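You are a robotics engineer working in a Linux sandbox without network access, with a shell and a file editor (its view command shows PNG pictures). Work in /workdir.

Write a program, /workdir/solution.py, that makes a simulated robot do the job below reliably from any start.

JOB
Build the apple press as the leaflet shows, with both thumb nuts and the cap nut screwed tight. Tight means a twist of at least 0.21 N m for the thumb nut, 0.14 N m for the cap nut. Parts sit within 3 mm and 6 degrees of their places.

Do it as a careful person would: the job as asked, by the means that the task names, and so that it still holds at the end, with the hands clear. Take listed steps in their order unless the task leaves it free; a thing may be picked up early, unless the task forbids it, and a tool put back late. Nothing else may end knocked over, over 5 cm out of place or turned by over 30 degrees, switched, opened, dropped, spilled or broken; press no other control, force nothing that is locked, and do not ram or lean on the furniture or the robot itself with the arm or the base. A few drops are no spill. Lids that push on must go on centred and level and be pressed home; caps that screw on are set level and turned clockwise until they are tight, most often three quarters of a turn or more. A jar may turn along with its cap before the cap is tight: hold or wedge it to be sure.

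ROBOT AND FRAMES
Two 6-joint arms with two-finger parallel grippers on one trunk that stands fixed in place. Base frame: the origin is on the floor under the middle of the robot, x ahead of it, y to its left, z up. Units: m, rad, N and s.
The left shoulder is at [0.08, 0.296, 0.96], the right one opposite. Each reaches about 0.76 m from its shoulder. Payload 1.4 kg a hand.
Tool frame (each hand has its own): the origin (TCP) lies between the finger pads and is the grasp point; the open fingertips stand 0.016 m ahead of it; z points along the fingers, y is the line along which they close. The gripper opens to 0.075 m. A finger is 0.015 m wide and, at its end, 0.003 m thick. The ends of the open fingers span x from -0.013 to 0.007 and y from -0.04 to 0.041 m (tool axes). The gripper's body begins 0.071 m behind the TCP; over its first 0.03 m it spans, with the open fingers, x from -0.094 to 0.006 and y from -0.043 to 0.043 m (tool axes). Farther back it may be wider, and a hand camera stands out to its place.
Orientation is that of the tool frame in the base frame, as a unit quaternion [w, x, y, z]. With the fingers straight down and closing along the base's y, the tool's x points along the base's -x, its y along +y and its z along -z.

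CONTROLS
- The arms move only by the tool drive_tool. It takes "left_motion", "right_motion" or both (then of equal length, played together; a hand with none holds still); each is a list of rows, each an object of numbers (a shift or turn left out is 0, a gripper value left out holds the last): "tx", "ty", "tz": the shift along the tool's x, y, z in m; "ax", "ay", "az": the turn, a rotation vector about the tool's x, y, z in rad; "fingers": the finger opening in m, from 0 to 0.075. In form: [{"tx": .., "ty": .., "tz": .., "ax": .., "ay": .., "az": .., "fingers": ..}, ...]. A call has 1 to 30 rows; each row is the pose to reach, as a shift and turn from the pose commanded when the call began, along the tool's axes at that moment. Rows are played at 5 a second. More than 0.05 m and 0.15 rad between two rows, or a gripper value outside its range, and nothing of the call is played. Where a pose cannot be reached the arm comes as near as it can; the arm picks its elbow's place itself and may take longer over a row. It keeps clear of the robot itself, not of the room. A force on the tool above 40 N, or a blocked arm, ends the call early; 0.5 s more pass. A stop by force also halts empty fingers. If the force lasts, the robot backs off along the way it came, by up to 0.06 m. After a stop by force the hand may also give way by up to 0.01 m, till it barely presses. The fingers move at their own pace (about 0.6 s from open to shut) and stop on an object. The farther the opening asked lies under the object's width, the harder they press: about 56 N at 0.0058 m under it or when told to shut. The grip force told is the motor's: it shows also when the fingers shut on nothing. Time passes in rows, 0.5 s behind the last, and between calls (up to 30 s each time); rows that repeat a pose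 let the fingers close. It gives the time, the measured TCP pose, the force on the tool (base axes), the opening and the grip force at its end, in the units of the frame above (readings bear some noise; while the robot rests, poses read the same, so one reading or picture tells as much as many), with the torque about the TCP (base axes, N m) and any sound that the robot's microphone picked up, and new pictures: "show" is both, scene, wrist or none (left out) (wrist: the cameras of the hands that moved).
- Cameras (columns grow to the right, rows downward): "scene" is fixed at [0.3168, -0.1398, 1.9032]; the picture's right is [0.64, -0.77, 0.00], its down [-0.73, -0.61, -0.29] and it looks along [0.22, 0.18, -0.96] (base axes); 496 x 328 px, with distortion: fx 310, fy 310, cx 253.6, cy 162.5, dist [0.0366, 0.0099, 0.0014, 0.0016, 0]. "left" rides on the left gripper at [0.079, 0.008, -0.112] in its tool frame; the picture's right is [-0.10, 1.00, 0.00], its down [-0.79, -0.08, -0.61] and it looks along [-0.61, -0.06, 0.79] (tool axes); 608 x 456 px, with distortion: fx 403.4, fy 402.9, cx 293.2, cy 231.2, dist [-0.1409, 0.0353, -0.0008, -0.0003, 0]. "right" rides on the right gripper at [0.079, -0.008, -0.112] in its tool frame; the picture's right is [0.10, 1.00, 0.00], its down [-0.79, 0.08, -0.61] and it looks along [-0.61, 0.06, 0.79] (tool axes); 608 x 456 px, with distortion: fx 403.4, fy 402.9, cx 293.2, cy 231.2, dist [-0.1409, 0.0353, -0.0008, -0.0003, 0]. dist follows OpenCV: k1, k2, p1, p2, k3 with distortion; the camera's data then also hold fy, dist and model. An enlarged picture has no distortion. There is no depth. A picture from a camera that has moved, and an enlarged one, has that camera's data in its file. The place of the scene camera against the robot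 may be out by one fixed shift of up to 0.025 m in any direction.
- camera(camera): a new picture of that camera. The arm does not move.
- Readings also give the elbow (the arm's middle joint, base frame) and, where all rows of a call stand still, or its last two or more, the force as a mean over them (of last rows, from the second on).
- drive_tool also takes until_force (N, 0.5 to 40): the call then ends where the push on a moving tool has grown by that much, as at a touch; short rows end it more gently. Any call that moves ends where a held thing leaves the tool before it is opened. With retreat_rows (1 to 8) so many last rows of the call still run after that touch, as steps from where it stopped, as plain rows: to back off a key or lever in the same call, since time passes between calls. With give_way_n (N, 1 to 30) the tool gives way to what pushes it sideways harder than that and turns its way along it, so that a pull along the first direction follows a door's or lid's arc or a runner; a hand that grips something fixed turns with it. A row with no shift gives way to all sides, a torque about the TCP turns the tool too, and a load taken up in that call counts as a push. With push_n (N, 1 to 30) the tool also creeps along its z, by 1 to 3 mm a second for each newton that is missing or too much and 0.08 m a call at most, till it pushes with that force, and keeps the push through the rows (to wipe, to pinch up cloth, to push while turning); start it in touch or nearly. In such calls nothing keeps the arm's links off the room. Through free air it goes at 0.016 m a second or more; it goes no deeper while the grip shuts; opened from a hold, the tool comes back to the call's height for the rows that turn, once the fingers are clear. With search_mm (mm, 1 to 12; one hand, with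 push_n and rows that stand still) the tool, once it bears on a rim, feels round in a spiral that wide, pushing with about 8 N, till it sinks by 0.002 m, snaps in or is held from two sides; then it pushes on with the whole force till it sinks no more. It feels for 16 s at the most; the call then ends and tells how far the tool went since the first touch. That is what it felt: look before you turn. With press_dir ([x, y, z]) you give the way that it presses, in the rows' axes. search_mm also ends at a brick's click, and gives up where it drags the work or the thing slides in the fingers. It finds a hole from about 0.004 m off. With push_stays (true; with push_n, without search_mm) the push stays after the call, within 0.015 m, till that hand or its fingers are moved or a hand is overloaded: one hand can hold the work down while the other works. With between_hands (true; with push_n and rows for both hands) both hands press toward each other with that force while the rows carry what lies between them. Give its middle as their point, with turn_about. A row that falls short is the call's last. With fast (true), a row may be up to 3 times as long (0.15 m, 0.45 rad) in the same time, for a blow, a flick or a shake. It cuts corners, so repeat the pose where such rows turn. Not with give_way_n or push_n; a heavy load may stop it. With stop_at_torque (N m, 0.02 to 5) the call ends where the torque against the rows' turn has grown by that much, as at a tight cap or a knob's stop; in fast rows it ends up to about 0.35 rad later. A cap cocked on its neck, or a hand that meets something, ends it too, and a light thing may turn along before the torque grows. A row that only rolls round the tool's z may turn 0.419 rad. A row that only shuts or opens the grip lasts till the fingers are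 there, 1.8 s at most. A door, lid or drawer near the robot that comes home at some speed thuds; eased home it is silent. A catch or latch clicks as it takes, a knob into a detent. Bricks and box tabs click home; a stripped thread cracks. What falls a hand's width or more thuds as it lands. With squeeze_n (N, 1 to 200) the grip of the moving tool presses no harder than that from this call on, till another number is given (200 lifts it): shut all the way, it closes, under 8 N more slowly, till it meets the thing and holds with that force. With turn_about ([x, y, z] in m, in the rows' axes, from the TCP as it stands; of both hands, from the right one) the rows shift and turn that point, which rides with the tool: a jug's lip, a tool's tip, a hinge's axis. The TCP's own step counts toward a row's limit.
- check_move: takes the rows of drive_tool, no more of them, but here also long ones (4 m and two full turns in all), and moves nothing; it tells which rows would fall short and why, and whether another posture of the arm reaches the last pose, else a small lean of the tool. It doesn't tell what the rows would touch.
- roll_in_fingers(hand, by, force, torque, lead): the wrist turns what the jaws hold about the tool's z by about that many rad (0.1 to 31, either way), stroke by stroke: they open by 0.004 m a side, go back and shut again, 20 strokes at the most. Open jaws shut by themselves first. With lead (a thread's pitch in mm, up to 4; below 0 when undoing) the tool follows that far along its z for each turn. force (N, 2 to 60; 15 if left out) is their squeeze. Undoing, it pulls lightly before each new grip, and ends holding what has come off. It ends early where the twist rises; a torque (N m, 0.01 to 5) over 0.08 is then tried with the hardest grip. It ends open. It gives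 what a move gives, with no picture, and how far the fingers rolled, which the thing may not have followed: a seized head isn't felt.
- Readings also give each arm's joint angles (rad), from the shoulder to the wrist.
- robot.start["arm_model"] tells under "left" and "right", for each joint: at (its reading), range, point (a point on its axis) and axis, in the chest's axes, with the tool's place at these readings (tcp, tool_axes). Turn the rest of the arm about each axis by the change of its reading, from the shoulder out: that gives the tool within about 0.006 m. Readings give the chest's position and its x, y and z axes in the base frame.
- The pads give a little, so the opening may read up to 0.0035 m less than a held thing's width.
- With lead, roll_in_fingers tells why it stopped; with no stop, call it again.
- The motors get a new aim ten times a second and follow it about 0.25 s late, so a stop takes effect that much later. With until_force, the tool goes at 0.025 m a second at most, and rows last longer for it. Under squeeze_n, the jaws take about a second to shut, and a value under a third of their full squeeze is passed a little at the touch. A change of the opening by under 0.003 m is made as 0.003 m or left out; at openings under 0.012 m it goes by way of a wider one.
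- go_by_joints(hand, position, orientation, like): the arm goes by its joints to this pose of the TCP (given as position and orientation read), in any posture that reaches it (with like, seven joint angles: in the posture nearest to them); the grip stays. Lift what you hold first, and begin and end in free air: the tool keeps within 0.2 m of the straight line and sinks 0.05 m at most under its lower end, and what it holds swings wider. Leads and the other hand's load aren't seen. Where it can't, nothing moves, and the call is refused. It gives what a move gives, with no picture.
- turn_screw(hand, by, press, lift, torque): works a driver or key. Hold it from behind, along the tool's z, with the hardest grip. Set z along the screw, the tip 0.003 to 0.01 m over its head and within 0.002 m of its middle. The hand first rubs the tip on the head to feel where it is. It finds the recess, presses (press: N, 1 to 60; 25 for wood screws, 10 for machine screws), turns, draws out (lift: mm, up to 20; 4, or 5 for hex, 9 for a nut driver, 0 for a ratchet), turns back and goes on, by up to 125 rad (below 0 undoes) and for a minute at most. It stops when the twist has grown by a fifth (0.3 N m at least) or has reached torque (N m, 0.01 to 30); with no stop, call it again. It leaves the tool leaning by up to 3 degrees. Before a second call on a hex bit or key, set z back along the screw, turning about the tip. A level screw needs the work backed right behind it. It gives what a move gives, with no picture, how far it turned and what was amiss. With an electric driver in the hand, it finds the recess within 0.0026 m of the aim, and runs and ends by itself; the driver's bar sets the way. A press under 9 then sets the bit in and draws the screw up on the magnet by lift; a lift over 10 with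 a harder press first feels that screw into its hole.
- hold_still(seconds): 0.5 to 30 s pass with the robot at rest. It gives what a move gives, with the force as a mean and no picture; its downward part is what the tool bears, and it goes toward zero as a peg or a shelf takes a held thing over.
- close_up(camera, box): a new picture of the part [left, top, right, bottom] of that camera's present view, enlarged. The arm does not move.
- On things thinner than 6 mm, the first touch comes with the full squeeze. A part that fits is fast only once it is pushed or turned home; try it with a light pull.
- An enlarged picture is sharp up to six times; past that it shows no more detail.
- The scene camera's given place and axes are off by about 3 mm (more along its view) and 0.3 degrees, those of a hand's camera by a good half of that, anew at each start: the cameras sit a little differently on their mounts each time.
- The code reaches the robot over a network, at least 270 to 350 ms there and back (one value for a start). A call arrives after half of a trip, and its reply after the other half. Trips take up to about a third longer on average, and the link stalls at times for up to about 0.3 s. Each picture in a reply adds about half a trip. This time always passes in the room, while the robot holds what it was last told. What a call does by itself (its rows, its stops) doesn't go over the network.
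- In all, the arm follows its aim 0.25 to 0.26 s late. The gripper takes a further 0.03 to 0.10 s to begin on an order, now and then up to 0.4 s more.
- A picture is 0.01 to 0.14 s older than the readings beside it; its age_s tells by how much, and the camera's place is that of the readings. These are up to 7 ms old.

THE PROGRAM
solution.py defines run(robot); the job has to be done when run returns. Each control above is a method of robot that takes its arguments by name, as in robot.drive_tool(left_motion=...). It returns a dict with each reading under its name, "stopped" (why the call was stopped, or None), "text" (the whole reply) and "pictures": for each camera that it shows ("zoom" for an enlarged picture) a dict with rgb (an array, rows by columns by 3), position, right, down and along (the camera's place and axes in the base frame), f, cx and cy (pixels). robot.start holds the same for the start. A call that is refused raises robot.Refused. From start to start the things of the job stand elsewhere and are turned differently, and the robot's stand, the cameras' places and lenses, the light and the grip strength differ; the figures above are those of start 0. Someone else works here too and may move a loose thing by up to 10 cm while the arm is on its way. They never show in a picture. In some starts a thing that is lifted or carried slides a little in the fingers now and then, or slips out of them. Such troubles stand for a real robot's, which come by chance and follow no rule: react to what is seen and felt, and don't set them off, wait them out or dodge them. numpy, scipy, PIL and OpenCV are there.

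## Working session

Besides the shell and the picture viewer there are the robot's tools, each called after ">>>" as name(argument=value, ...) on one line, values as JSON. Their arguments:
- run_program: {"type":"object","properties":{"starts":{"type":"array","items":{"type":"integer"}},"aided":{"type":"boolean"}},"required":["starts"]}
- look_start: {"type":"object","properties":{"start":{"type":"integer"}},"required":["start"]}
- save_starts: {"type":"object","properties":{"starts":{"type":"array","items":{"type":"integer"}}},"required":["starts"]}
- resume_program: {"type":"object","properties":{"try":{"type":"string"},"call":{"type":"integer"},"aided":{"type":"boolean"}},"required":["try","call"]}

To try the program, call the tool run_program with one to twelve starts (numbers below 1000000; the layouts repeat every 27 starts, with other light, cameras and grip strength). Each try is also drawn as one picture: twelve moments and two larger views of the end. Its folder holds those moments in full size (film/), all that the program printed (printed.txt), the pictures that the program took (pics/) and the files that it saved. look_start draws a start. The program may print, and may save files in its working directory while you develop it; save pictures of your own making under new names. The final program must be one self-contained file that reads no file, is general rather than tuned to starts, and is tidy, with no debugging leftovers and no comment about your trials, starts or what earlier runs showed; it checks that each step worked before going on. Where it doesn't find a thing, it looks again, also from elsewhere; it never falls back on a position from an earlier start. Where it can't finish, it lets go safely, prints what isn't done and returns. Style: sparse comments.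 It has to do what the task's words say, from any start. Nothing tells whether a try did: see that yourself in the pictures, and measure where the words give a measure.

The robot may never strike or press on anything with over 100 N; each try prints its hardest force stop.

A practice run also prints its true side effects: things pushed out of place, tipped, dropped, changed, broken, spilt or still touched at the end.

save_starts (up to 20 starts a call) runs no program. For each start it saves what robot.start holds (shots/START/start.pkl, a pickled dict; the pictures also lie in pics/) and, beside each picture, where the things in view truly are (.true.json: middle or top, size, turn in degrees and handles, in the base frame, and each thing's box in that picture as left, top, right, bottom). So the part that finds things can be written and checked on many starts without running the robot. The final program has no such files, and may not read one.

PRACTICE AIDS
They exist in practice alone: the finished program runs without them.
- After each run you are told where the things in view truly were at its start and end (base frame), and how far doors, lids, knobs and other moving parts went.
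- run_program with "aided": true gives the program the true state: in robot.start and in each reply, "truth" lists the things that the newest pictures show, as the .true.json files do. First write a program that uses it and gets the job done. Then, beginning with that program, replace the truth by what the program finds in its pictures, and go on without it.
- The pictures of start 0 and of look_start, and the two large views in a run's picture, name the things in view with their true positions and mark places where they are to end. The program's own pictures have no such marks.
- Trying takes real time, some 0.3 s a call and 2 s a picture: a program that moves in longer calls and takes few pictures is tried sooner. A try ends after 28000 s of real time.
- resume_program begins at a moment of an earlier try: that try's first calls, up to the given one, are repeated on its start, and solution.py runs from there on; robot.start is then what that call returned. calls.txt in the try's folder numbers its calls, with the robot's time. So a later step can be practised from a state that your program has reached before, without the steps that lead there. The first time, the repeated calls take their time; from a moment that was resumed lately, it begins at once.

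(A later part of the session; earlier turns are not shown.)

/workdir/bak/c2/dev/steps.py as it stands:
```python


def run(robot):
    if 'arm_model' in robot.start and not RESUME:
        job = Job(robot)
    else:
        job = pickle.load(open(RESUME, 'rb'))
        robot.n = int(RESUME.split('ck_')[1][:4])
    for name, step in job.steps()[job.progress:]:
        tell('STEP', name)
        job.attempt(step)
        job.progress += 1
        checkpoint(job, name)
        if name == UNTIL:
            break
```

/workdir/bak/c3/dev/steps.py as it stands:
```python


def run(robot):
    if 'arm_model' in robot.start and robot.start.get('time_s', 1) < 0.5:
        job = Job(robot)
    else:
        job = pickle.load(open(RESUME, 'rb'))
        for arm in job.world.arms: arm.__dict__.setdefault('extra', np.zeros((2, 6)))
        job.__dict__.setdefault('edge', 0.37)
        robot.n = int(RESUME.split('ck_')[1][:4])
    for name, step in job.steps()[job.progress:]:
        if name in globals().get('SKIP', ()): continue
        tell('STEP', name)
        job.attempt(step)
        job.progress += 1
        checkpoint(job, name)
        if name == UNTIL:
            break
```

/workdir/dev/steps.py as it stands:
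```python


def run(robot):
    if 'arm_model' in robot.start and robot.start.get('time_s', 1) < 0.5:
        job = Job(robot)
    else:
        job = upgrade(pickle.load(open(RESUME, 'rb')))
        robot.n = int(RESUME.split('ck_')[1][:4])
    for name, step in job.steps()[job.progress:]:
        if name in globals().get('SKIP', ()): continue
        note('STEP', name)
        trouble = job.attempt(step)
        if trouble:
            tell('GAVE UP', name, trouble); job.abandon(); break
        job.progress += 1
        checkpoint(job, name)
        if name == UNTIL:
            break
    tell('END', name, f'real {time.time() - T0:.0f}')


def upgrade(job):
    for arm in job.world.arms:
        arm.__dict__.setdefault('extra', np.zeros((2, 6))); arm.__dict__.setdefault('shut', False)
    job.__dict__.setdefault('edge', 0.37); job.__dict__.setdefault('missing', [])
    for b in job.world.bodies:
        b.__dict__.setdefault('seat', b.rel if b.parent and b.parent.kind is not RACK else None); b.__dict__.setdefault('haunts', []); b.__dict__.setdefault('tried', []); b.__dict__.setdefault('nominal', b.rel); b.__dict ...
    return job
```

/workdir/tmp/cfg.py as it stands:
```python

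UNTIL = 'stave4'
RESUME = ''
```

```bash
cd /workdir && ls && wc -l src/*.py && cat go.sh build.sh && ls runs | tail -30
```

```text
bak
build.sh
dev
go.sh
pics
runs
shots
solution.py
src
start0
tmp
   118 src/a_math.py
   156 src/b_shapes.py
   149 src/c_parts.py
   188 src/d_vision.py
   122 src/e_world.py
   445 src/f_arm.py
    98 src/g_see.py
   162 src/h_find.py
   230 src/i_plan.py
   331 src/j_handle.py
   110 src/j_screw.py
   250 src/k_job.py
    12 src/l_run.py
  2371 total
#!/bin/bash
# go.sh UNTIL [RUN STEPNAME]: development build that stops after a step, optionally resuming after one
cd /workdir
if [ -n "$2" ]; then CK=$(ls /workdir/runs/$2*/ck_*_$3.pkl | head -1); echo $CK; else CK=""; fi
echo -e "\nUNTIL = '$1'\nRESUME = '$CK'" > tmp/cfg.py
./build.sh tmp/cfg.py dev/steps.py $4
#!/bin/bash
# build.sh [extra files]: development build; build.sh final: the program alone
cd /workdir
if [ "$1" = final ]; then cat src/*.py | grep -v '# dev$' > solution.py; else (echo "__name__='sol'"; cat src/*.py "$@" dev/wrap.py) > solution.py; fi
python -c "import ast;ast.parse(open('/workdir/solution.py').read())"
025_start3
026_start0
027_start3
028_start0
029_start0
030_start3
031_start0
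031_start1
031_start3
031_start7
031_start8
031_start9
032_start3
033_start3
034_start28
034_start34
034_start43
034_start47
035_start10
035_start11
035_start13
035_start14
035_start15
035_start17
035_start18
035_start2
035_start21
035_start4
035_start5
035_start6
```

```bash
cd /workdir && cat src/k_job.py
```

```text
# ---------------------------------------------------------------- the job

class Job:
    def __init__(self, robot):
        self.robot, self.world = robot, World()
        self.world.floor = TABLE + 0.14
        self.left, self.right = (Arm(self.world, robot, side) for side in ('left', 'right'))
        self.eyes = Eyes(self.world, robot)
        self.finder, self.handler = Finder(self.world, self.eyes), Handler(self.world, self.eyes)
        self.stand, self.missing = None, []
        self.progress = 0  # dev

    def every(self, kind):
        return [body for body in self.world.bodies if body.kind is kind]

    def one(self, kind):
        return self.every(kind)[0]

    def find_stand(self):
        scene = self.eyes.scene
        for _ in range(3):
            self.stand = self.finder.discover(self.eyes.shoot(scene), STAND)
            if self.stand:
                return
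        raise Setback('the stand is not in sight')

    def calibrate(self, arm):
        target = self.stand.T[:3, 3] + 0.08 * UP
        for distance, steep, swing, roll in ((0.4, 45, 0, 0), (0.33, 55, 25, -25), (0.33, 35, -20, 30)):
            go_and_see(arm, target, distance, steep, arm.sign * swing, arm.sign * roll)
            self.eyes.look(arm.camera, [self.stand, arm.hand])

    def survey(self, arm, wanted, spots):
        for swing, (x, y) in product((0, 25, -25), spots):
            missing = [kind for kind in dict.fromkeys(wanted) if len(self.every(kind)) < wanted.count(kind)]
            if not missing:
                return
            try:
                go_and_see(arm, np.array([x, y, TABLE]), 0.42, 20 + 70 * (x - 0.42), swing)
            except Setback:
                continue
            view = self.eyes.shoot(arm.camera)
            for body in [self.stand] + self.every(RING):
                self.world.observe(view, body)
            for kind in missing:
                while len(self.every(kind)) < wanted.count(kind) and self.finder.discover(view, kind):
                    pass
        if any(len(self.every(kind)) < wanted.count(kind) for kind in wanted):
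            raise Setback('a part is not in sight')

    def look_around(self):
        if not self.stand:
            self.find_stand()
        if self.right.T[1, 3] > -0.2:
            self.right.park()
        self.calibrate(self.left)
        self.survey(self.left, [FULL_RACK, BEAM], [(0.45, 0.26), (0.68, 0.26), (0.56, 0.36), (0.38, 0.2), (0.74, 0.12)])
        self.left.park()
        self.calibrate(self.right)
        self.survey(self.right, [RING, WHEEL, HOOP, PLATE, NUT, NUT, CAP],
                    [(0.66, -0.32), (0.53, -0.27), (0.41, -0.25), (0.68, -0.46), (0.45, -0.42), (0.45, -0.08),
                     (0.66, -0.18), (0.58, -0.42), (0.35, -0.3)])
        rack, beam = self.one(FULL_RACK), self.one(BEAM)
        rack.kind, rack.shape = RACK, RACK.shape
        for x, y in SLOTS:
            self.finder.add(STAVE, rack, flat(x, y, STAVE.foot), spread(0.9, 0.2, 0.4, 1))
        self.finder.add(REST, None, grounded(beam.T, TABLE), spread(2, 0.3, 0.05, 1))
        self.world.floor = TABLE
        self.edge = min(corners(body)[:, 0].min() for body in self.world.bodies if body is not beam)

    def draw_stand_near(self):
        for _ in range(2):
            plan = plan_haul(self.world, self.stand)
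            if plan:
                self.handler.haul(self.stand, *plan)
                note('stand at', mmdeg(self.stand.T), 'wanted', mmdeg(plan[2][-1]))  # dev

    def relocate(self, body):
        """Seeks a part where it was, where it has been or was going, and on the table round about."""
        for swing, (parent, T) in product((0, 25, -25), [(body.parent, body.rel)] + body.haunts):
            x, y, z = apply(parent.T @ T, body.shape.centre) if parent else (*T[:2, 3], TABLE + 0.02)
            arm = self.left if y > 0.1 else self.right
            try:
                arm.other.park()
                go_and_see(arm, np.array([x, y, z]), 0.4, 40 if parent or swing else 20 + 70 * (x - 0.42), swing)
            except Setback:
                continue
            view = self.eyes.shoot(arm.camera)
            self.world.observe(view, self.stand)
            if (self.finder.recognise(arm.camera, body, parent, T)
                    or self.finder.rediscover(view, body, (x - 0.14, x + 0.14, y - 0.14, y + 0.14))):
                return
        raise Setback(f'the {body.name} is lost')

    def recover(self):
        for arm in self.world.arms:
            self.handler.empty(arm)
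        for arm in self.world.arms:
            arm.park()
        while self.missing:
            self.relocate(self.missing[-1])
            self.missing[-1].tried.clear()
            self.world.bodies.append(self.missing.pop())

    def abandon(self):
        """Gets the hands empty and clear after the job has failed."""
        for arm in self.world.arms:
            for spot in [None] + (self.free_spots(arm.held, [arm]) if arm.held else []):
                try:
                    self.handler.lay_down(arm, spot) if spot else self.handler.empty(arm)
                    arm.park()
                    break
                except (Setback, self.robot.Refused):
                    if not arm.held:
                        break

    def attempt(self, step):
        """Does a step, clearing up after each setback; gives the last one if it cannot be done."""
        trouble = None
        for _ in range(6):
            try:
                if trouble:
                    self.recover()
                return step()
            except (Setback, self.robot.Refused, np.linalg.LinAlgError,
                    Exception,  # dev
                    ) as setback:
                if not isinstance(setback, Setback): traceback.print_exc(file=sys.stdout)  # dev
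                trouble = setback
                tell('SETBACK', trouble, traceback.extract_tb(trouble.__traceback__)[-2].name)  # dev
                if isinstance(trouble, Lost) and trouble.body not in self.missing:
                    self.world.bodies.remove(trouble.body)
                    self.missing.append(trouble.body)
        return trouble

    def staffed(self, task):
        """Gives the task to the other arm if that does it better, and hands the part over if neither can."""
        arm = task.arm
        if not task.feasible(8):
            cost, task.arm = task.cost, arm.other
            if not task.feasible(min(cost - 1, 10)):
                task.arm = arm
                if cost > 12 and len(task.bodies) == 1 and not task.bodies[0].parent:
                    self.hand_over(task, task.bodies[0])
        return task

    def fit(self, task):
        self.handler.fit(self.staffed(task))

    def screw(self, task):
        if not task.bodies[0].parent:
            _, grip, seat = self.staffed(task).plan()
            Screwing(self.handler, task, grip).catch(seat)
        grip = task.turning_grip()
        Screwing(self.handler, task, grip).drive()

    def fit_ring(self):
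        self.fit(Task(self.right, self.every(RING), wall_grips(57.15, 19, 20.8), self.stand, eight(39.8), [21.4], 13,
                      marks=[self.stand], leeway=(1.8, 2, 3)))

    def fit_stave(self):
        ring, staves = self.one(RING), self.every(STAVE)
        pockets = [P @ flat(57.15 * MM) for P in eight(0)]
        pockets = [P for P in pockets if all(stave.seat is None or norm((P - stave.seat)[:2, 3]) > 0.02 for stave in staves)]
        P = max(pockets, key=lambda P: norm(((ring.T @ P)[:3, 3] - self.left.linkage.foot)[:2]))
        staves = [stave for stave in staves if stave.seat is None]
        strays = [stave for stave in staves if stave.parent is not self.one(RACK)]
        self.fit(StaveTask(self.left, strays[:1] or staves, stave_grips(), ring, [P, P @ flat(yaw=np.pi)], [19.8], force=6,
                           marks=[self.stand, ring]))

    def fit_hoop(self):
        ring = self.one(RING)
        self.fit(Task(self.right, self.every(HOOP), wall_grips(62.75, 25.2, 2.8), ring, eight(94.5), [15.5], 1, force=8,
                      marks=[self.stand, ring] + self.every(STAVE), leeway=(1.3, 1.5, 2), centred=True))

    def fit_plate(self):
        seats = [flat(z=61.2 * MM, yaw=k * np.pi / 12) for k in range(24)]
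        self.fit(Task(self.right, self.every(PLATE), round_grips(62, 26.3, 9), self.stand, seats, [102], 12,
                      marks=[self.stand, self.one(HOOP)], leeway=(1.3, 2, 8), centred=True))

    def fit_beam(self):
        self.fit(Task(self.left, self.every(BEAM), round_grips(34, 15.8, 9), self.stand, eight(185)[::4], [27], force=8,
                      marks=[self.stand, self.one(HOOP)], leeway=(1, 1.5, 0.5)))

    def fit_nut(self, arm):
        stud = max((flat(x, 0, 203 * MM) for x in (-98.5 * MM, 98.5 * MM)), key=lambda T: arm.sign * (self.stand.T @ T)[1, 3])
        nuts = [nut for nut in self.every(NUT) if nut.seat is None]
        nut = max(nuts, key=lambda nut: bool(nut.parent) + norm(nut.T[:3, 3] - arm.other.linkage.foot))
        self.screw(ScrewTask(arm, [nut], round_grips(12, 29.5, 9), self.stand, [stud], [9], thread=1.5, torque=0.21,
                             marks=[self.stand, self.one(BEAM)]))

    def wheel_task(self, seats):
        beam = self.one(BEAM)
        return Task(self.right, self.every(WHEEL), round_grips(12.5, 32, 5, 4, np.pi / 4), beam, seats, [21.2, 11],
                    force=4, marks=[self.stand, beam], leeway=(0.7, 2, 2.5), play=spread(0.5, 0.7, 0.7, 4))

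    def fit_wheel(self):
        self.fit(self.wheel_task(eight(50)[::2]))

    def fit_cap(self):
        """The wheel has play on its square, and is set straight again if the work on the cap has turned it."""
        beam, wheel = self.one(BEAM), self.one(WHEEL)
        for _ in range(3):
            self.screw(ScrewTask(self.right, self.every(CAP), round_grips(12, 26.5, 9), beam, [flat(z=64 * MM)], [7.2],
                                 thread=1.25, torque=0.14, marks=[self.stand, beam, wheel]))
            task = self.wheel_task([wheel.seat])
            misfit = self.handler.misfit(task, wheel, wheel.seat)
            tell('  wheel', mmdeg(inv(wheel.seat) @ wheel.rel))  # dev
            if misfit < 1:
                return
            self.handler.straighten(self.staffed(task))

    def hand_over(self, task, body):
        """The other arm sets the part down where the task's arm can take it."""
        home, arm = body.rel, task.arm.other
        for x, y in self.free_spots(body, self.world.arms):
            body.rel = moved(home, [x, y, 0] - home[:3, 3] * [1, 1, 0])
            seats, fine = [body.rel @ flat(yaw=k * np.pi / 12) for k in range(24)], task.feasible(9)
            body.rel = home
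            carry = Task(arm, [body], task.grips[::2], None, seats, [16], force=1, play=spread(2.5, 0.3, 0.05, 0.01))
            if fine and carry.feasible(9):
                return self.handler.carry(carry)
        raise Setback(f'no place to hand over the {body.name}')

    def free_spots(self, body, arms):
        """Clear places on the table, the handiest for these arms first."""
        radius = norm((corners(body) - apply(body.T, body.shape.centre))[:, :2]).max()

        def room(spot):
            P = np.array([[*spot, TABLE + z] for z in (0.01, 0.04, 0.08)])
            return min(other.shape.distance(apply(inv(other.T), P), np.zeros(3), 0.2) for other in self.world.bodies
                       if other is not body) - radius

        spots = product(np.arange(self.edge + radius, 0.6, 0.02), np.arange(-0.4, 0.31, 0.02))
        spots = [(max(norm(spot - arm.linkage.foot[:2]) for arm in arms) - 4 * min(room(spot), 0.04), spot)
                 for spot in spots if room(spot) > 0.012]
        return [spot for _, spot in sorted(spots)[:12]]

    def steps(self):
        return ([('look', self.look_around), ('stand', self.draw_stand_near), ('ring', self.fit_ring)]
                + [(f'stave{k + 1}', self.fit_stave) for k in range(8)]
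                + [('hoop', self.fit_hoop), ('plate', self.fit_plate), ('beam', self.fit_beam),
                   ('nut1', lambda: self.fit_nut(self.right)), ('nut2', lambda: self.fit_nut(self.left)),
                   ('wheel', self.fit_wheel), ('cap', self.fit_cap), ('clear', self.recover)])


def eight(z):
    return [flat(z=z * MM, yaw=k * np.pi / 4) for k in range(8)]
```

```bash
cd /workdir && cat src/i_plan.py
```

```text
# ---------------------------------------------------------------- choosing grips

PAD = np.array([-1, 0, 7]) * MM
PITCHES = np.arange(10, 72, 7.5) * DEG
STANDOFF = 0.035
HOVER = 0.012


class Grip:
    """A way to hold a part: the pads' middle in its frame (mm), the hand's lean and the width."""

    def __init__(self, point, heading, pitch, width, spare, cost=0.0, round=False, slack=4):
        self.point, self.heading, self.pitch, self.round = np.array(point) * MM, heading, pitch, round
        self.T = leaning(self.point, heading, pitch) @ pose(p=-PAD)
        self.width, self.opening, self.loose = width * MM, (width + 2 * spare) * MM, max(width + 2 * slack, 12.5) * MM
        self.cost = cost + ((pitch - 20 * DEG) / (35 * DEG)) ** 2


def wall_grips(radius, z, width):
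    return [Grip((*ngon(radius, 8)[k], z), k * np.pi / 4 + side * np.pi / 2, pitch, width, 9)
            for k in range(8) for side in (-1, 1) for pitch in PITCHES]


def round_grips(z, width, spare, count=24, phase=0.0):
    return [Grip((0, 0, z), phase + k * 2 * np.pi / count, pitch, width, spare, round=True)
            for k in range(count) for pitch in PITCHES]


def stave_grips():
    grips = []
    for k, pitch in product(range(4), PITCHES):
        ahead = np.array([np.cos(k * np.pi / 2), np.sin(k * np.pi / 2)])
        ways = ((0, 87, 14, 0), (5, 87, 14, 0.2), (0, 104, 7, 0.8)) if k % 2 else ((0, 93, 34.8, 0), (0, 101, 34.8, 0.5))
        grips += [Grip((*(shift * ahead), z), k * np.pi / 2, pitch, width, 6, cost, slack=2.5)
                  for shift, z, width, cost in ways]
    return grips


def lift(body):
    return body.mouths[0] + 0.014


def strain(arm, T, rise):
    """How awkward a pose and the one above it are for the arm; infinite if out of reach."""
    q, room = arm.solve(T)
    if room > 0.08:
        room = min(room, arm.solve(moved(T, rise * UP))[1] + 0.04)
    if room < 0.08:
        return np.inf
    return 3 * max(1 - room / 0.5, 0) ** 2 + ((q[4] - np.pi / 2) / 1.1) ** 2 + (q[5] / 2.2) ** 2


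def crowding(arm, T, rise, opening, body):
    """How near the open hand comes to other things at a pose and above it."""
    gap = 1.0
    for height in (0, rise / 3, rise):
        gap = min(gap, arm.clearance(arm.solve(moved(T, height * UP))[0], opening, [body], 6 * MM, held=()))
        if gap < 0.8 * MM:
            return np.inf
    return 4 * (1 - gap / (6 * MM)) ** 2


class Task:
    """Where a part goes, in its parent's frame, and how: heights over the seat are in mm."""

    def __init__(self, arm, bodies, grips, parent, seats, mouths, release=0.0, force=0.0, marks=(),
                 leeway=(0.9, 2, 2.5), centred=False, play=spread(0.6, 1, 1, 1)):
        self.arm, self.bodies, self.grips, self.parent, self.seats = arm, bodies, grips, parent, seats
        self.mouths, self.release, self.force = np.array(mouths) * MM, release * MM, force
        self.entry = self.mouths[0]
        self.marks, self.play, self.centred = list(marks), play, centred
        self.leeway = np.sqrt(np.diag(spread(leeway[0], 1, *leeway[1:])))

    def frame(self):
        return self.parent.T if self.parent else pose()

    def over(self, height):
        """Where the part waits above a height, without leaving a mouth that it has passed."""
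        return min([height + HOVER] + [mouth - 0.005 for mouth in self.mouths if mouth > height])

    def choices(self, grip):
        return [(0.0, seat) for seat in self.seats]

    def dislike(self, body, grip):
        """Grips like those that have failed on this part are put last."""
        return sum(1.0 * (grip.pitch == old.pitch) + 1.0 * (grip.heading == old.heading) for old in body.tried)

    def placings(self, grip, G):
        for cost, seat in self.choices(grip):
            T = self.frame() @ flat(z=self.release) @ seat @ G
            cost += strain(self.arm, T, self.entry - self.release + 0.02)
            if cost < np.inf:
                yield cost, seat, T

    def feasible(self, limit=np.inf):
        self.cost, self.choice = self.search()
        return self.cost < limit

    def plan(self):
        if not self.feasible():
            raise Setback(f'no grip for the {self.bodies[0].name}')
        return self.choice

    def search(self):
        """The best part, grip and seat, by the ease of both picking and placing."""
        arm, options, picks, places = self.arm, [], {}, {}
        for grip in self.grips:
            costs = [(strain(arm, body.T @ grip.T, max(lift(body), STANDOFF)) + self.dislike(body, grip), body)
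                     for body in self.bodies]
            costs = [c for c in costs if c[0] < np.inf]
            for i, (cost, seat, T) in enumerate(self.placings(grip, grip.T) if costs else ()):
                options += [(grip.cost + cost + pick, body, grip, seat, i, T) for pick, body in costs]
        best = np.inf, None
        for cost, body, grip, seat, i, T in sorted(options, key=lambda option: option[0]):
            if cost >= best[0]:
                break
            if (body, grip) not in picks:
                P = apply(grip.T, hand(grip.loose).skin(4 * MM))
                fits = body.shape.distance(P, np.zeros(len(P)), 2 * MM) > 0.8 * MM
                picks[body, grip] = crowding(arm, body.T @ grip.T, STANDOFF, grip.opening, body) if fits else np.inf
            cost += picks[body, grip]
            if cost < best[0]:
                if (grip, i) not in places:
                    places[grip, i] = crowding(arm, T, self.entry - self.release + 0.015, grip.loose, body)
                if cost + places[grip, i] < best[0]:
                    best = cost + places[grip, i], (body, grip, seat)
        return best


class StaveTask(Task):
    def dislike(self, body, grip):
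        """The far ones go first, since only the near ones can be had from the side."""
        return super().dislike(body, grip) + 25 * (0.55 - norm((body.T[:3, 3] - self.arm.linkage.foot)[:2]))


class ScrewTask(Task):
    """The hand is set down at the start of the longest stroke that it can make round the stud."""

    def __init__(self, *args, thread, torque, **options):
        super().__init__(*args, leeway=(0.8, 2, 12), **options)
        self.thread, self.torque, self.strokes = thread * MM, torque, {}

    @property
    def stud(self):
        return (self.frame() @ self.seats[0])[:3, 3]

    def tool(self, grip, heading, height=0.0):
        return leaning(self.stud + (grip.point[2] + height) * UP, heading, grip.pitch) @ pose(p=-PAD)

    def stroke(self, grip):
        """The headings between which the hand is free to turn."""
        arm = self.arm
        if (arm, grip.pitch) not in self.strokes:
            ahead = np.arctan2(*(self.stud - arm.linkage.foot)[1::-1])

            def free(heading):
                T = self.tool(grip, heading)
                return (strain(arm, T, self.entry + STANDOFF) < 3.5
                        and arm.clearance(arm.solve(T)[0], grip.loose, self.bodies, 0.011, held=()) > 1.5 * MM
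                        and arm.clearance(arm.solve(moved(T, 0.012 * UP))[0], grip.loose, self.bodies, 0.011, held=()) > 0.009)
            headings = ahead + np.arange(-65, 66, 10) * DEG
            good = np.flatnonzero([free(heading) for heading in headings])
            run = max(np.split(good, np.flatnonzero(np.diff(good) > 1) + 1), key=len)
            self.strokes[arm, grip.pitch] = headings[run[[-1, 0]]] if len(run) > 4 else None
        return self.strokes[arm, grip.pitch]

    def turning_grip(self):
        """Settles on the arm and the lean that make the longest strokes."""
        options, present = [], self.arm
        for self.arm, grip in product(present.world.arms, self.grips[:len(PITCHES) - 1]):
            if self.stroke(grip) is not None:
                first, last = self.stroke(grip)
                effort = sum(strain(self.arm, self.tool(grip, heading), STANDOFF) for heading in (first, last))
                cost = 0.5 * grip.cost + 0.15 * effort + 8 / (first - last) + 0.3 * (self.arm is not present)
                options.append((cost, self.arm, grip))
        if not options:
            raise Setback(f'no room to turn the {self.bodies[0].name}')
        _, self.arm, grip = min(options, key=lambda option: option[0])
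        return grip

    def choices(self, grip):
        if self.stroke(grip) is None:
            return []
        first, last = self.stroke(grip)
        seat = self.frame() @ self.seats[0]
        return [(2.5 / (first - last), self.seats[0] @ flat(yaw=first - grip.heading - yaw_of(seat)))]


SPOUT = np.array([0, -103, 44])


def trail(start, goal):
    """The stand's poses while its spout is drawn straight to the goal; it follows like a trailer."""
    spout, tail = apply(start, SPOUT * MM)[:2], apply(start, np.array([0, 0.13, 0]))[:2]
    length, poses = norm(spout - tail), []
    for point in np.linspace(spout, goal, int(norm(goal - spout) / 0.012) + 2):
        back = (tail - point) / norm(tail - point)
        tail = point + length * back
        poses.append(flat(*(point - SPOUT[1] * MM * back), TABLE, np.arctan2(-back[0], back[1])))
    return poses


def remoteness(T):
    """How badly a place suits the work on the stand."""
    return (max(T[0, 3] - 0.495, 0) / 0.03) ** 2 + (T[1, 3] / 0.035) ** 2 + (wrap(yaw_of(T) + 86 * DEG) / (18 * DEG)) ** 2


def plan_haul(world, stand, ignore=()):
    """The arm, grip and path that bring the stand nearest to where both arms work well."""
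    skin, best = stand.shape.skin(9 * MM), (remoteness(stand.T) - 1.0, None)
    others = [body for body in world.bodies if body is not stand and body not in ignore]
    paths = [trail(stand.T, np.array(goal)) for goal in product(np.arange(0.39, 0.52, 0.01), np.arange(-0.06, 0.065, 0.015))]
    for poses in sorted(paths, key=lambda poses: remoteness(poses[-1])):
        cost = remoteness(poses[-1])
        if cost >= best[0]:
            break
        gaps = [min(body.shape.distance(apply(inv(body.T) @ T, skin), np.zeros(len(skin)), 0.025) for body in others)
                for T in poses[::-2] + poses[:1]]
        if min(gaps) < min(0.012, gaps[-1] - MM):
            continue
        cost += 1.5 * (1 - gaps[0] / 0.025) ** 2
        for arm, pitch in product(world.arms, PITCHES[2:5]):
            grip = Grip(SPOUT, np.pi / 2, pitch, 27, 7)
            total = cost + 0.1 * grip.cost + 0.3 * max(strain(arm, T @ grip.T, STANDOFF) for T in (poses[0], poses[-1]))
            if total < best[0] and all(arm.clearance(arm.solve(T @ grip.T)[0], grip.opening, [stand, *ignore], 0.012) > 0.01
                                       for T in poses[::-2]):
                best = total, (arm, grip, poses)
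    return best[1]
```

```bash
cd /workdir && cat src/j_handle.py
```

```text
# ---------------------------------------------------------------- handling

BITE = 3.5 * MM
IN_PLACE = 2.4 * MM
AIMS = [pose()] * 3 + [flat(x, y) for x, y in ngon(1.4 * MM, 4)[[0, 2, 1, 3]]] + [pose()] * 2


class Handler:
    """Picks parts up and sets them in, guided by the cameras."""

    def __init__(self, world, eyes):
        self.world, self.eyes = world, eyes

    def confirm(self, arm, body):
        bodies = [body.parent, body] if body.parent else [body]
        if not self.eyes.look(arm.camera, bodies, corners(body), 30)[-1].good:
            raise Lost(body)

    def reach(self, arm, body, grip):
        arm.make_room([body.T @ grip.T, moved(body.T @ grip.T, 0.08 * UP)])
        arm.travel(moved(body.T @ grip.T, STANDOFF * UP), grip.opening)
        self.confirm(arm, body)
        if norm((body.T @ grip.T - arm.T)[:2, 3]) > 2 * MM:
            arm.glide(moved(body.T @ grip.T, 0.7 * STANDOFF * UP), 0.25)
            self.confirm(arm, body)
        goal = body.T @ grip.T
        arm.glide(moved(goal, MM * UP), 0.25)
        for _ in range(2):
            note('reach miss', ((arm.T - goal)[:3, 3] / MM).round(1), mmdeg(inv(goal) @ arm.T)[3:])  # dev
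            if norm((goal - arm.T)[:3, 3]) < 2.5 * MM:
                return
            arm.steer(np.zeros(3), goal[:3, 3])
        if norm((goal - arm.T)[:3, 3]) > 4 * MM:
            arm.rise(STANDOFF)
            raise Setback(f'the fingers met something at the {body.name}')

    def close(self, arm, grip):
        reply = arm.grip(0)
        note('closed', round(arm.width / MM, 1), 'of', grip.width / MM, reply[arm.side + '_grasp_force'])  # dev
        return abs(arm.width - grip.width + 1.5 * MM) < 3.5 * MM

    def take(self, arm, body, grip):
        body.tried.append(grip)
        self.reach(arm, body, grip)
        G = flat(*grip.point, grip.heading)
        pads = inv(grip.T) @ G
        askew = log(inv(arm.T @ pads) @ body.T @ G)
        if not self.close(arm, grip):
            arm.grip(grip.opening)
            arm.rise(STANDOFF)
            raise Lost(body)
        A = adjoint(G)
        arm.origin = Task(arm, [body], [grip], body.parent, [body.nominal], np.array(body.mouths) / MM, force=2,
                          marks=[body.parent], play=spread(2, 0.5, 0.7, 2))
        body.haunts = [(body.parent, body.nominal)]
        body.put(arm, pads @ exp(askew * [1, 0, 1, 0, 1, grip.round]) @ inv(G),
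                 A @ spread((1.5, 0.35), 1.5, (0.8, 2), 0.5 + 1.5 * grip.round) @ A.T)
        arm.slide = A @ spread((1, 0.03), 1, (0.1, 1.5), 0.05 + 0.5 * grip.round) @ A.T
        arm.held, arm.gripped = body, arm.width
        arm.rise(lift(body))

    def error(self, task, body, seat):
        """The part's offset from its seat, in the seat's frame."""
        return log(inv(task.frame() @ seat) @ body.T)

    def aim(self, task, body, seat, height):
        return task.frame() @ flat(z=height) @ seat @ inv(body.rel)

    def watch(self, task, body, seat):
        """Measures the part against its seat with both hand cameras; tells whether it was seen."""
        points = np.vstack([corners(body), apply(task.frame() @ seat, level(ngon(0.03, 8), 0))])
        views = [self.eyes.shoot(arm.camera, points, 25) for arm in (task.arm.other, task.arm)]
        for view in views:
            self.eyes.register(view, task.marks)
        seen = [self.world.observe(view, body).good for view in views]
        T, A = body.relative(task.parent)  # dev
        note('  error', mmdeg(inv(seat) @ T), 'sd', np.sqrt(np.diag(A @ self.world.P @ A.T)) / np.r_[[MM] * 3, [DEG] * 3])  # dev
        return any(seen)

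    def track(self, task, body, seat, doubt):
        """Finds the part in the hand, where it may have slid."""
        for share in (doubt, 25):
            body.loosen(share * task.arm.slide)
            if self.watch(task, body, seat):
                return
        raise Setback(f'the {body.name} cannot be made out in the hand')

    @staticmethod
    def jolted(task):
        for mark in task.marks:
            mark.loosen(mark.kind.rattle)

    def lower(self, task, body, seat, height, force, speed=0.2):
        arm = task.arm
        path = arm.line(self.aim(task, body, seat, height), speed)
        path = np.vstack([path, path[-1:]])
        reply = arm.push(path, np.outer(np.linspace(0, 1, len(path) + 1)[1:] ** 2, -force * UP), body.rel[:3, 3])
        note('  lowered to', round(height / MM, 1), force, mmdeg(exp(self.error(task, body, seat))), reply[arm.side + '_contact_force'])  # dev
        return self.error(task, body, seat)[2]

    def arc(self, task, body, seat, height, q=None):
        """Where the shoulder alone would bring the part at a height: its turn, the miss, and the joints' bearing on it."""
        arm, goal = task.arm, inv(task.frame() @ flat(z=height) @ seat)
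        q = start = arm.angles if q is None else q

        def miss(q):
            return log(goal @ arm.place(q) @ body.rel)

        for _ in range(2):
            J = np.array([miss(q + 1e-4 * unit) - miss(q) for unit in np.eye(6)]).T / 1e-4
            q = q - SHOULDER * miss(q)[2] / J[2, 1]
        return q - start, miss(q), J - np.outer(J[:, 1], J[2]) / J[2, 1]

    def hover(self, task, body, seat, height):
        task.arm.anchor()
        q = task.arm.solve(self.aim(task, body, seat, height))[0]
        q += self.arc(task, body, seat, task.over(height), q)[0]
        task.arm.follow(task.arm.timed([task.arm.angles, q], 0.3))
        task.arm.relax()

    def trim(self, task, body, seat, height):
        """Nudges as few joints as will do until the shoulder's arc meets the seat; tells how far it was off."""
        arm, first = task.arm, None
        for count in range(10):
            _, miss, J = self.arc(task, body, seat, height)
            note('  trim', mmdeg(exp(miss)), 'at', round((self.error(task, body, seat)[2] - height) / MM, 1))  # dev
            miss, J = miss / task.leeway, J / task.leeway[:, None]
            first = norm(miss) if first is None else first
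            if norm(miss) < 1 + 0.15 * max(count - 4, 0):
                break
            best = np.inf, None
            for pick in product((0, 1), (0,), (0, 1), (0, 1), (0, 1), (0, 1)):
                if any(pick):
                    A = J * pick
                    step = np.linalg.solve(A.T @ A + 30 * np.eye(6), -A.T @ miss) * pick
                    score = norm(miss + A @ step) ** 2 + 0.15 * ((A * SCATTER) ** 2).sum()
                    best = min(best, (score, step), key=lambda choice: choice[0])
            rise = self.arc(task, body, seat, task.over(height), arm.angles + best[1])[0]
            step = best[1] + rise * (abs(rise[1]) > task.over(height) - height)
            before = arm.angles  # dev
            arm.nudge(step)
            note('    nudge', (step * 1000).round(1), ((arm.angles - before) * 1000).round(1))  # dev
        return first

    def swing(self, task, body, seat, height, force=0.0):
        """Lowers the part by the shoulder alone, the only move that keeps to its path."""
        arm = task.arm
        lead = SHOULDER * arm.give(arm.angles, -force * UP, body.rel[:3, 3])
        arm.nudge(self.arc(task, body, seat, height)[0], lead)
        note('  swung to', round(height / MM, 1), force, mmdeg(exp(self.error(task, body, seat))))  # dev
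        return self.error(task, body, seat)[2]

    def line_up(self, task, body, seat, height):
        self.hover(task, body, seat, height)
        for doubt in (1, 0):
            self.track(task, body, seat, doubt)
            if self.trim(task, body, seat, height) < 3:
                break

    def approach(self, task, body, seat, *later):
        arm = task.arm
        arm.make_room([*later] + [self.aim(task, body, seat, height) for height in (task.release, task.entry + 0.05)])
        above = self.aim(task, body, seat, task.entry + 0.02)
        arm.travel(moved(above, self.way_out(arm, above)))
        body.haunts.append((task.parent, seat))
        self.take_stock(task, body, seat, later)

    def take_stock(self, task, body, seat, later=(), elsewhere=False):
        """Brings the idle hand's camera to the seat and measures everything afresh."""
        arm, mouth = task.arm, task.frame() @ flat(z=task.entry) @ seat
        rim = level(1.1 * body.shape.corners[body.shape.corners[:, 2] < 1.5 * MM, :2], MM)
        stand_by(arm.other, np.vstack([apply(mouth, rim), apply(mouth, rim + 0.012 * UP), apply(body.T, rim)]),
                 [arm.solve(T)[0] for T in (self.aim(task, body, seat, task.release), *later)], elsewhere)
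        self.jolted(task)
        self.track(task, body, seat, 4)

    def enter(self, task, body, seat, mouth):
        """Brings the part past a height at which it can catch."""
        for k, aim in enumerate(AIMS):
            if k in (2, 7):
                self.take_stock(task, body, seat, elsewhere=True)
            placing = task, body, seat @ aim
            self.line_up(*placing, mouth)
            depth = mouth - self.swing(*placing, mouth - 0.008, 0.5)
            if 0.4 * BITE < depth < BITE:
                depth = mouth - self.swing(*placing, mouth - 0.009, 1)
            self.jolted(task)
            if depth > BITE:
                return
            self.swing(*placing, task.over(mouth))
        raise Setback(f'the {body.name} does not go in')

    @staticmethod
    def way_out(arm, T):
        """The shortest free, straight way from a pose to where the part has room to be a little off."""
        least = min(arm.clearance(arm.solve(T)[0]) - 1.5 * MM, 5 * MM)
        ways = [UP] + [np.r_[way, rise] for rise in (0.9, 0.4) for way in ngon(np.sqrt(1 - rise ** 2), 12)]
        best = 0.0, 0 * UP
        for length in np.arange(0, 0.15, 0.01):
            for way in ways[:1 if length == 0 else None]:
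                q, room = arm.solve(moved(T, length * way))
                gap = arm.clearance(q, cap=0.013) if room > 0.04 else -1
                if gap > 0.012:
                    return length * way
                if gap < least:
                    ways = [other for other in ways if other is not way]
                elif gap > best[0] + MM:
                    best = gap, length * way
        return best[1]

    def press_home(self, task, body, seat):
        placing, home = (task, body, seat, task.release), 1.5 * task.release + 3 * MM
        if not task.centred and self.lower(*placing, task.force) < home:
            return
        for _ in range(3):
            self.line_up(*placing)
            if self.swing(*placing, task.force) < home:
                return
        raise Setback(f'the {body.name} jams')

    def let_go(self, task, body, grip, seat):
        arm = task.arm
        arm.relax()
        arm.held = None
        body.put(task.parent, seat, task.play)
        body.mouths = task.mouths
        arm.grip(grip.loose)
        self.jolted(task)
        arm.rise(task.entry - task.release + 0.015, 0.25)

    def misfit(self, task, body, seat):
        """How far the released part is from its seat, as a share of what may pass."""
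        for k, doubt in enumerate((task.play, task.play, spread(3, 5, 4, 4))):
            if k == 1:
                go_and_see(task.arm, apply(task.frame() @ seat, body.shape.centre), 0.28, 40)
            body.put(task.parent, seat, doubt)
            if self.watch(task, body, seat):
                error = self.error(task, body, seat)
                return max(norm(error[:3]) / IN_PLACE, norm(error[3:]) / (4.5 * DEG))
        raise Lost(body)

    def install(self, task, body, grip, seat):
        self.approach(task, body, seat)
        for mouth in task.mouths:
            self.enter(task, body, seat, mouth)
        self.press_home(task, body, seat)
        self.let_go(task, body, grip, seat)

    def fit(self, task):
        """Sets a part in, and does it over while it sits badly and can be gripped again."""
        body = task.bodies[0]
        for tries_left in (3, 2, 1, 0):
            if body.parent is task.parent:
                misfit = self.misfit(task, body, body.nominal)
                tell('  placed', body.name, mmdeg(inv(body.nominal) @ body.rel))  # dev
                if misfit < 1 or not tries_left or not task.feasible():
                    break
            body, grip, seat = task.plan()
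            note('plan', task.arm.side, body.name, f'cost {task.cost:.1f} pitch {grip.pitch / DEG:.0f} width {grip.width / MM}', grip.point)  # dev
            task.bodies = [body]
            self.take(task.arm, body, grip)
            self.install(task, body, grip, seat)
        if misfit > 2:
            raise Setback(f'the {body.name} does not sit in its place')
        body.seat = body.nominal

    def straighten(self, task):
        """Turns a seated part back into line without lifting it."""
        arm, (body, grip, seat) = task.arm, task.plan()
        self.reach(arm, body, grip)
        if self.close(arm, grip):
            arm.glide(task.frame() @ seat @ inv(body.T) @ arm.T, 0.2)
            arm.relax()
            body.put(task.parent, seat, task.play)
        arm.grip(grip.opening)
        arm.rise(STANDOFF)

    def set_down(self, task, body, grip, seat):
        task.arm.travel(self.aim(task, body, seat, task.entry + 0.01))
        self.lower(task, body, seat, 0, task.force)
        self.let_go(task, body, grip, seat)

    def carry(self, task):
        body, grip, seat = task.plan()
        note('carry', body.name, f'cost {task.cost:.1f} pitch {grip.pitch / DEG:.0f}', mmdeg(seat))  # dev
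        self.take(task.arm, body, grip)
        self.set_down(task, body, grip, seat)
        self.confirm(task.arm, body)
        body.tried.clear()

    def empty(self, arm):
        """Puts back what the hand holds, or opens it if it grips something fixed."""
        arm.anchor()
        if arm.held:
            task = arm.origin
            if arm.clearance(arm.angles) < 5 * MM:
                arm.rise(0.04)
            (self.install if task.parent else self.set_down)(task, arm.held, task.grips[0], task.seats[0])
        elif arm.shut:
            arm.grip(min(arm.width + 0.012, OPEN))

    def lay_down(self, arm, spot):
        """Lets go of a part on the table, however it hangs in the hand."""
        body = arm.held
        drop = np.r_[spot - apply(body.T, body.shape.centre)[:2], TABLE - corners(body)[:, 2].min()]
        goal = moved(arm.T, drop)
        arm.travel(moved(goal, STANDOFF * UP))
        arm.push(arm.line(goal, 0.2), -2 * UP, PAD)
        arm.relax()
        body.attach(None)
        arm.held = None
        arm.grip(min(arm.width + 0.015, OPEN))
        arm.rise(STANDOFF)

    def haul(self, stand, arm, grip, poses):
        self.reach(arm, stand, grip)
        if self.close(arm, grip):
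            shift = arm.T[:3, 3] - (poses[0] @ grip.T)[:3, 3]
            path = arm.timed([arm.solve(moved(T @ grip.T, shift))[0] for T in poses], 0.3)
            path = np.vstack([[arm.angles] * 2, path, path[-1:], path[-1:]])
            way = (poses[-1] @ grip.T - poses[0] @ grip.T)[:3, 3]
            share = np.interp(np.arange(len(path)), [-1, 2, len(path) - 4, len(path) - 1], [0, 1, 1, 0])
            reply = arm.push(path, np.outer(share, 23 * way / norm(way)), PAD)
            note('hauled', mmdeg(inv(poses[-1] @ grip.T) @ arm.T), reply[arm.side + '_contact_force'])  # dev
            arm.relax()
            stand.put(None, moved(poses[-1], (arm.T - poses[-1] @ grip.T)[:3, 3] * [1, 1, 0]), spread(8, 0.3, 0.05, 5))
        arm.grip(grip.opening)
        arm.rise(STANDOFF)
        self.eyes.look(arm.camera, [stand])
```

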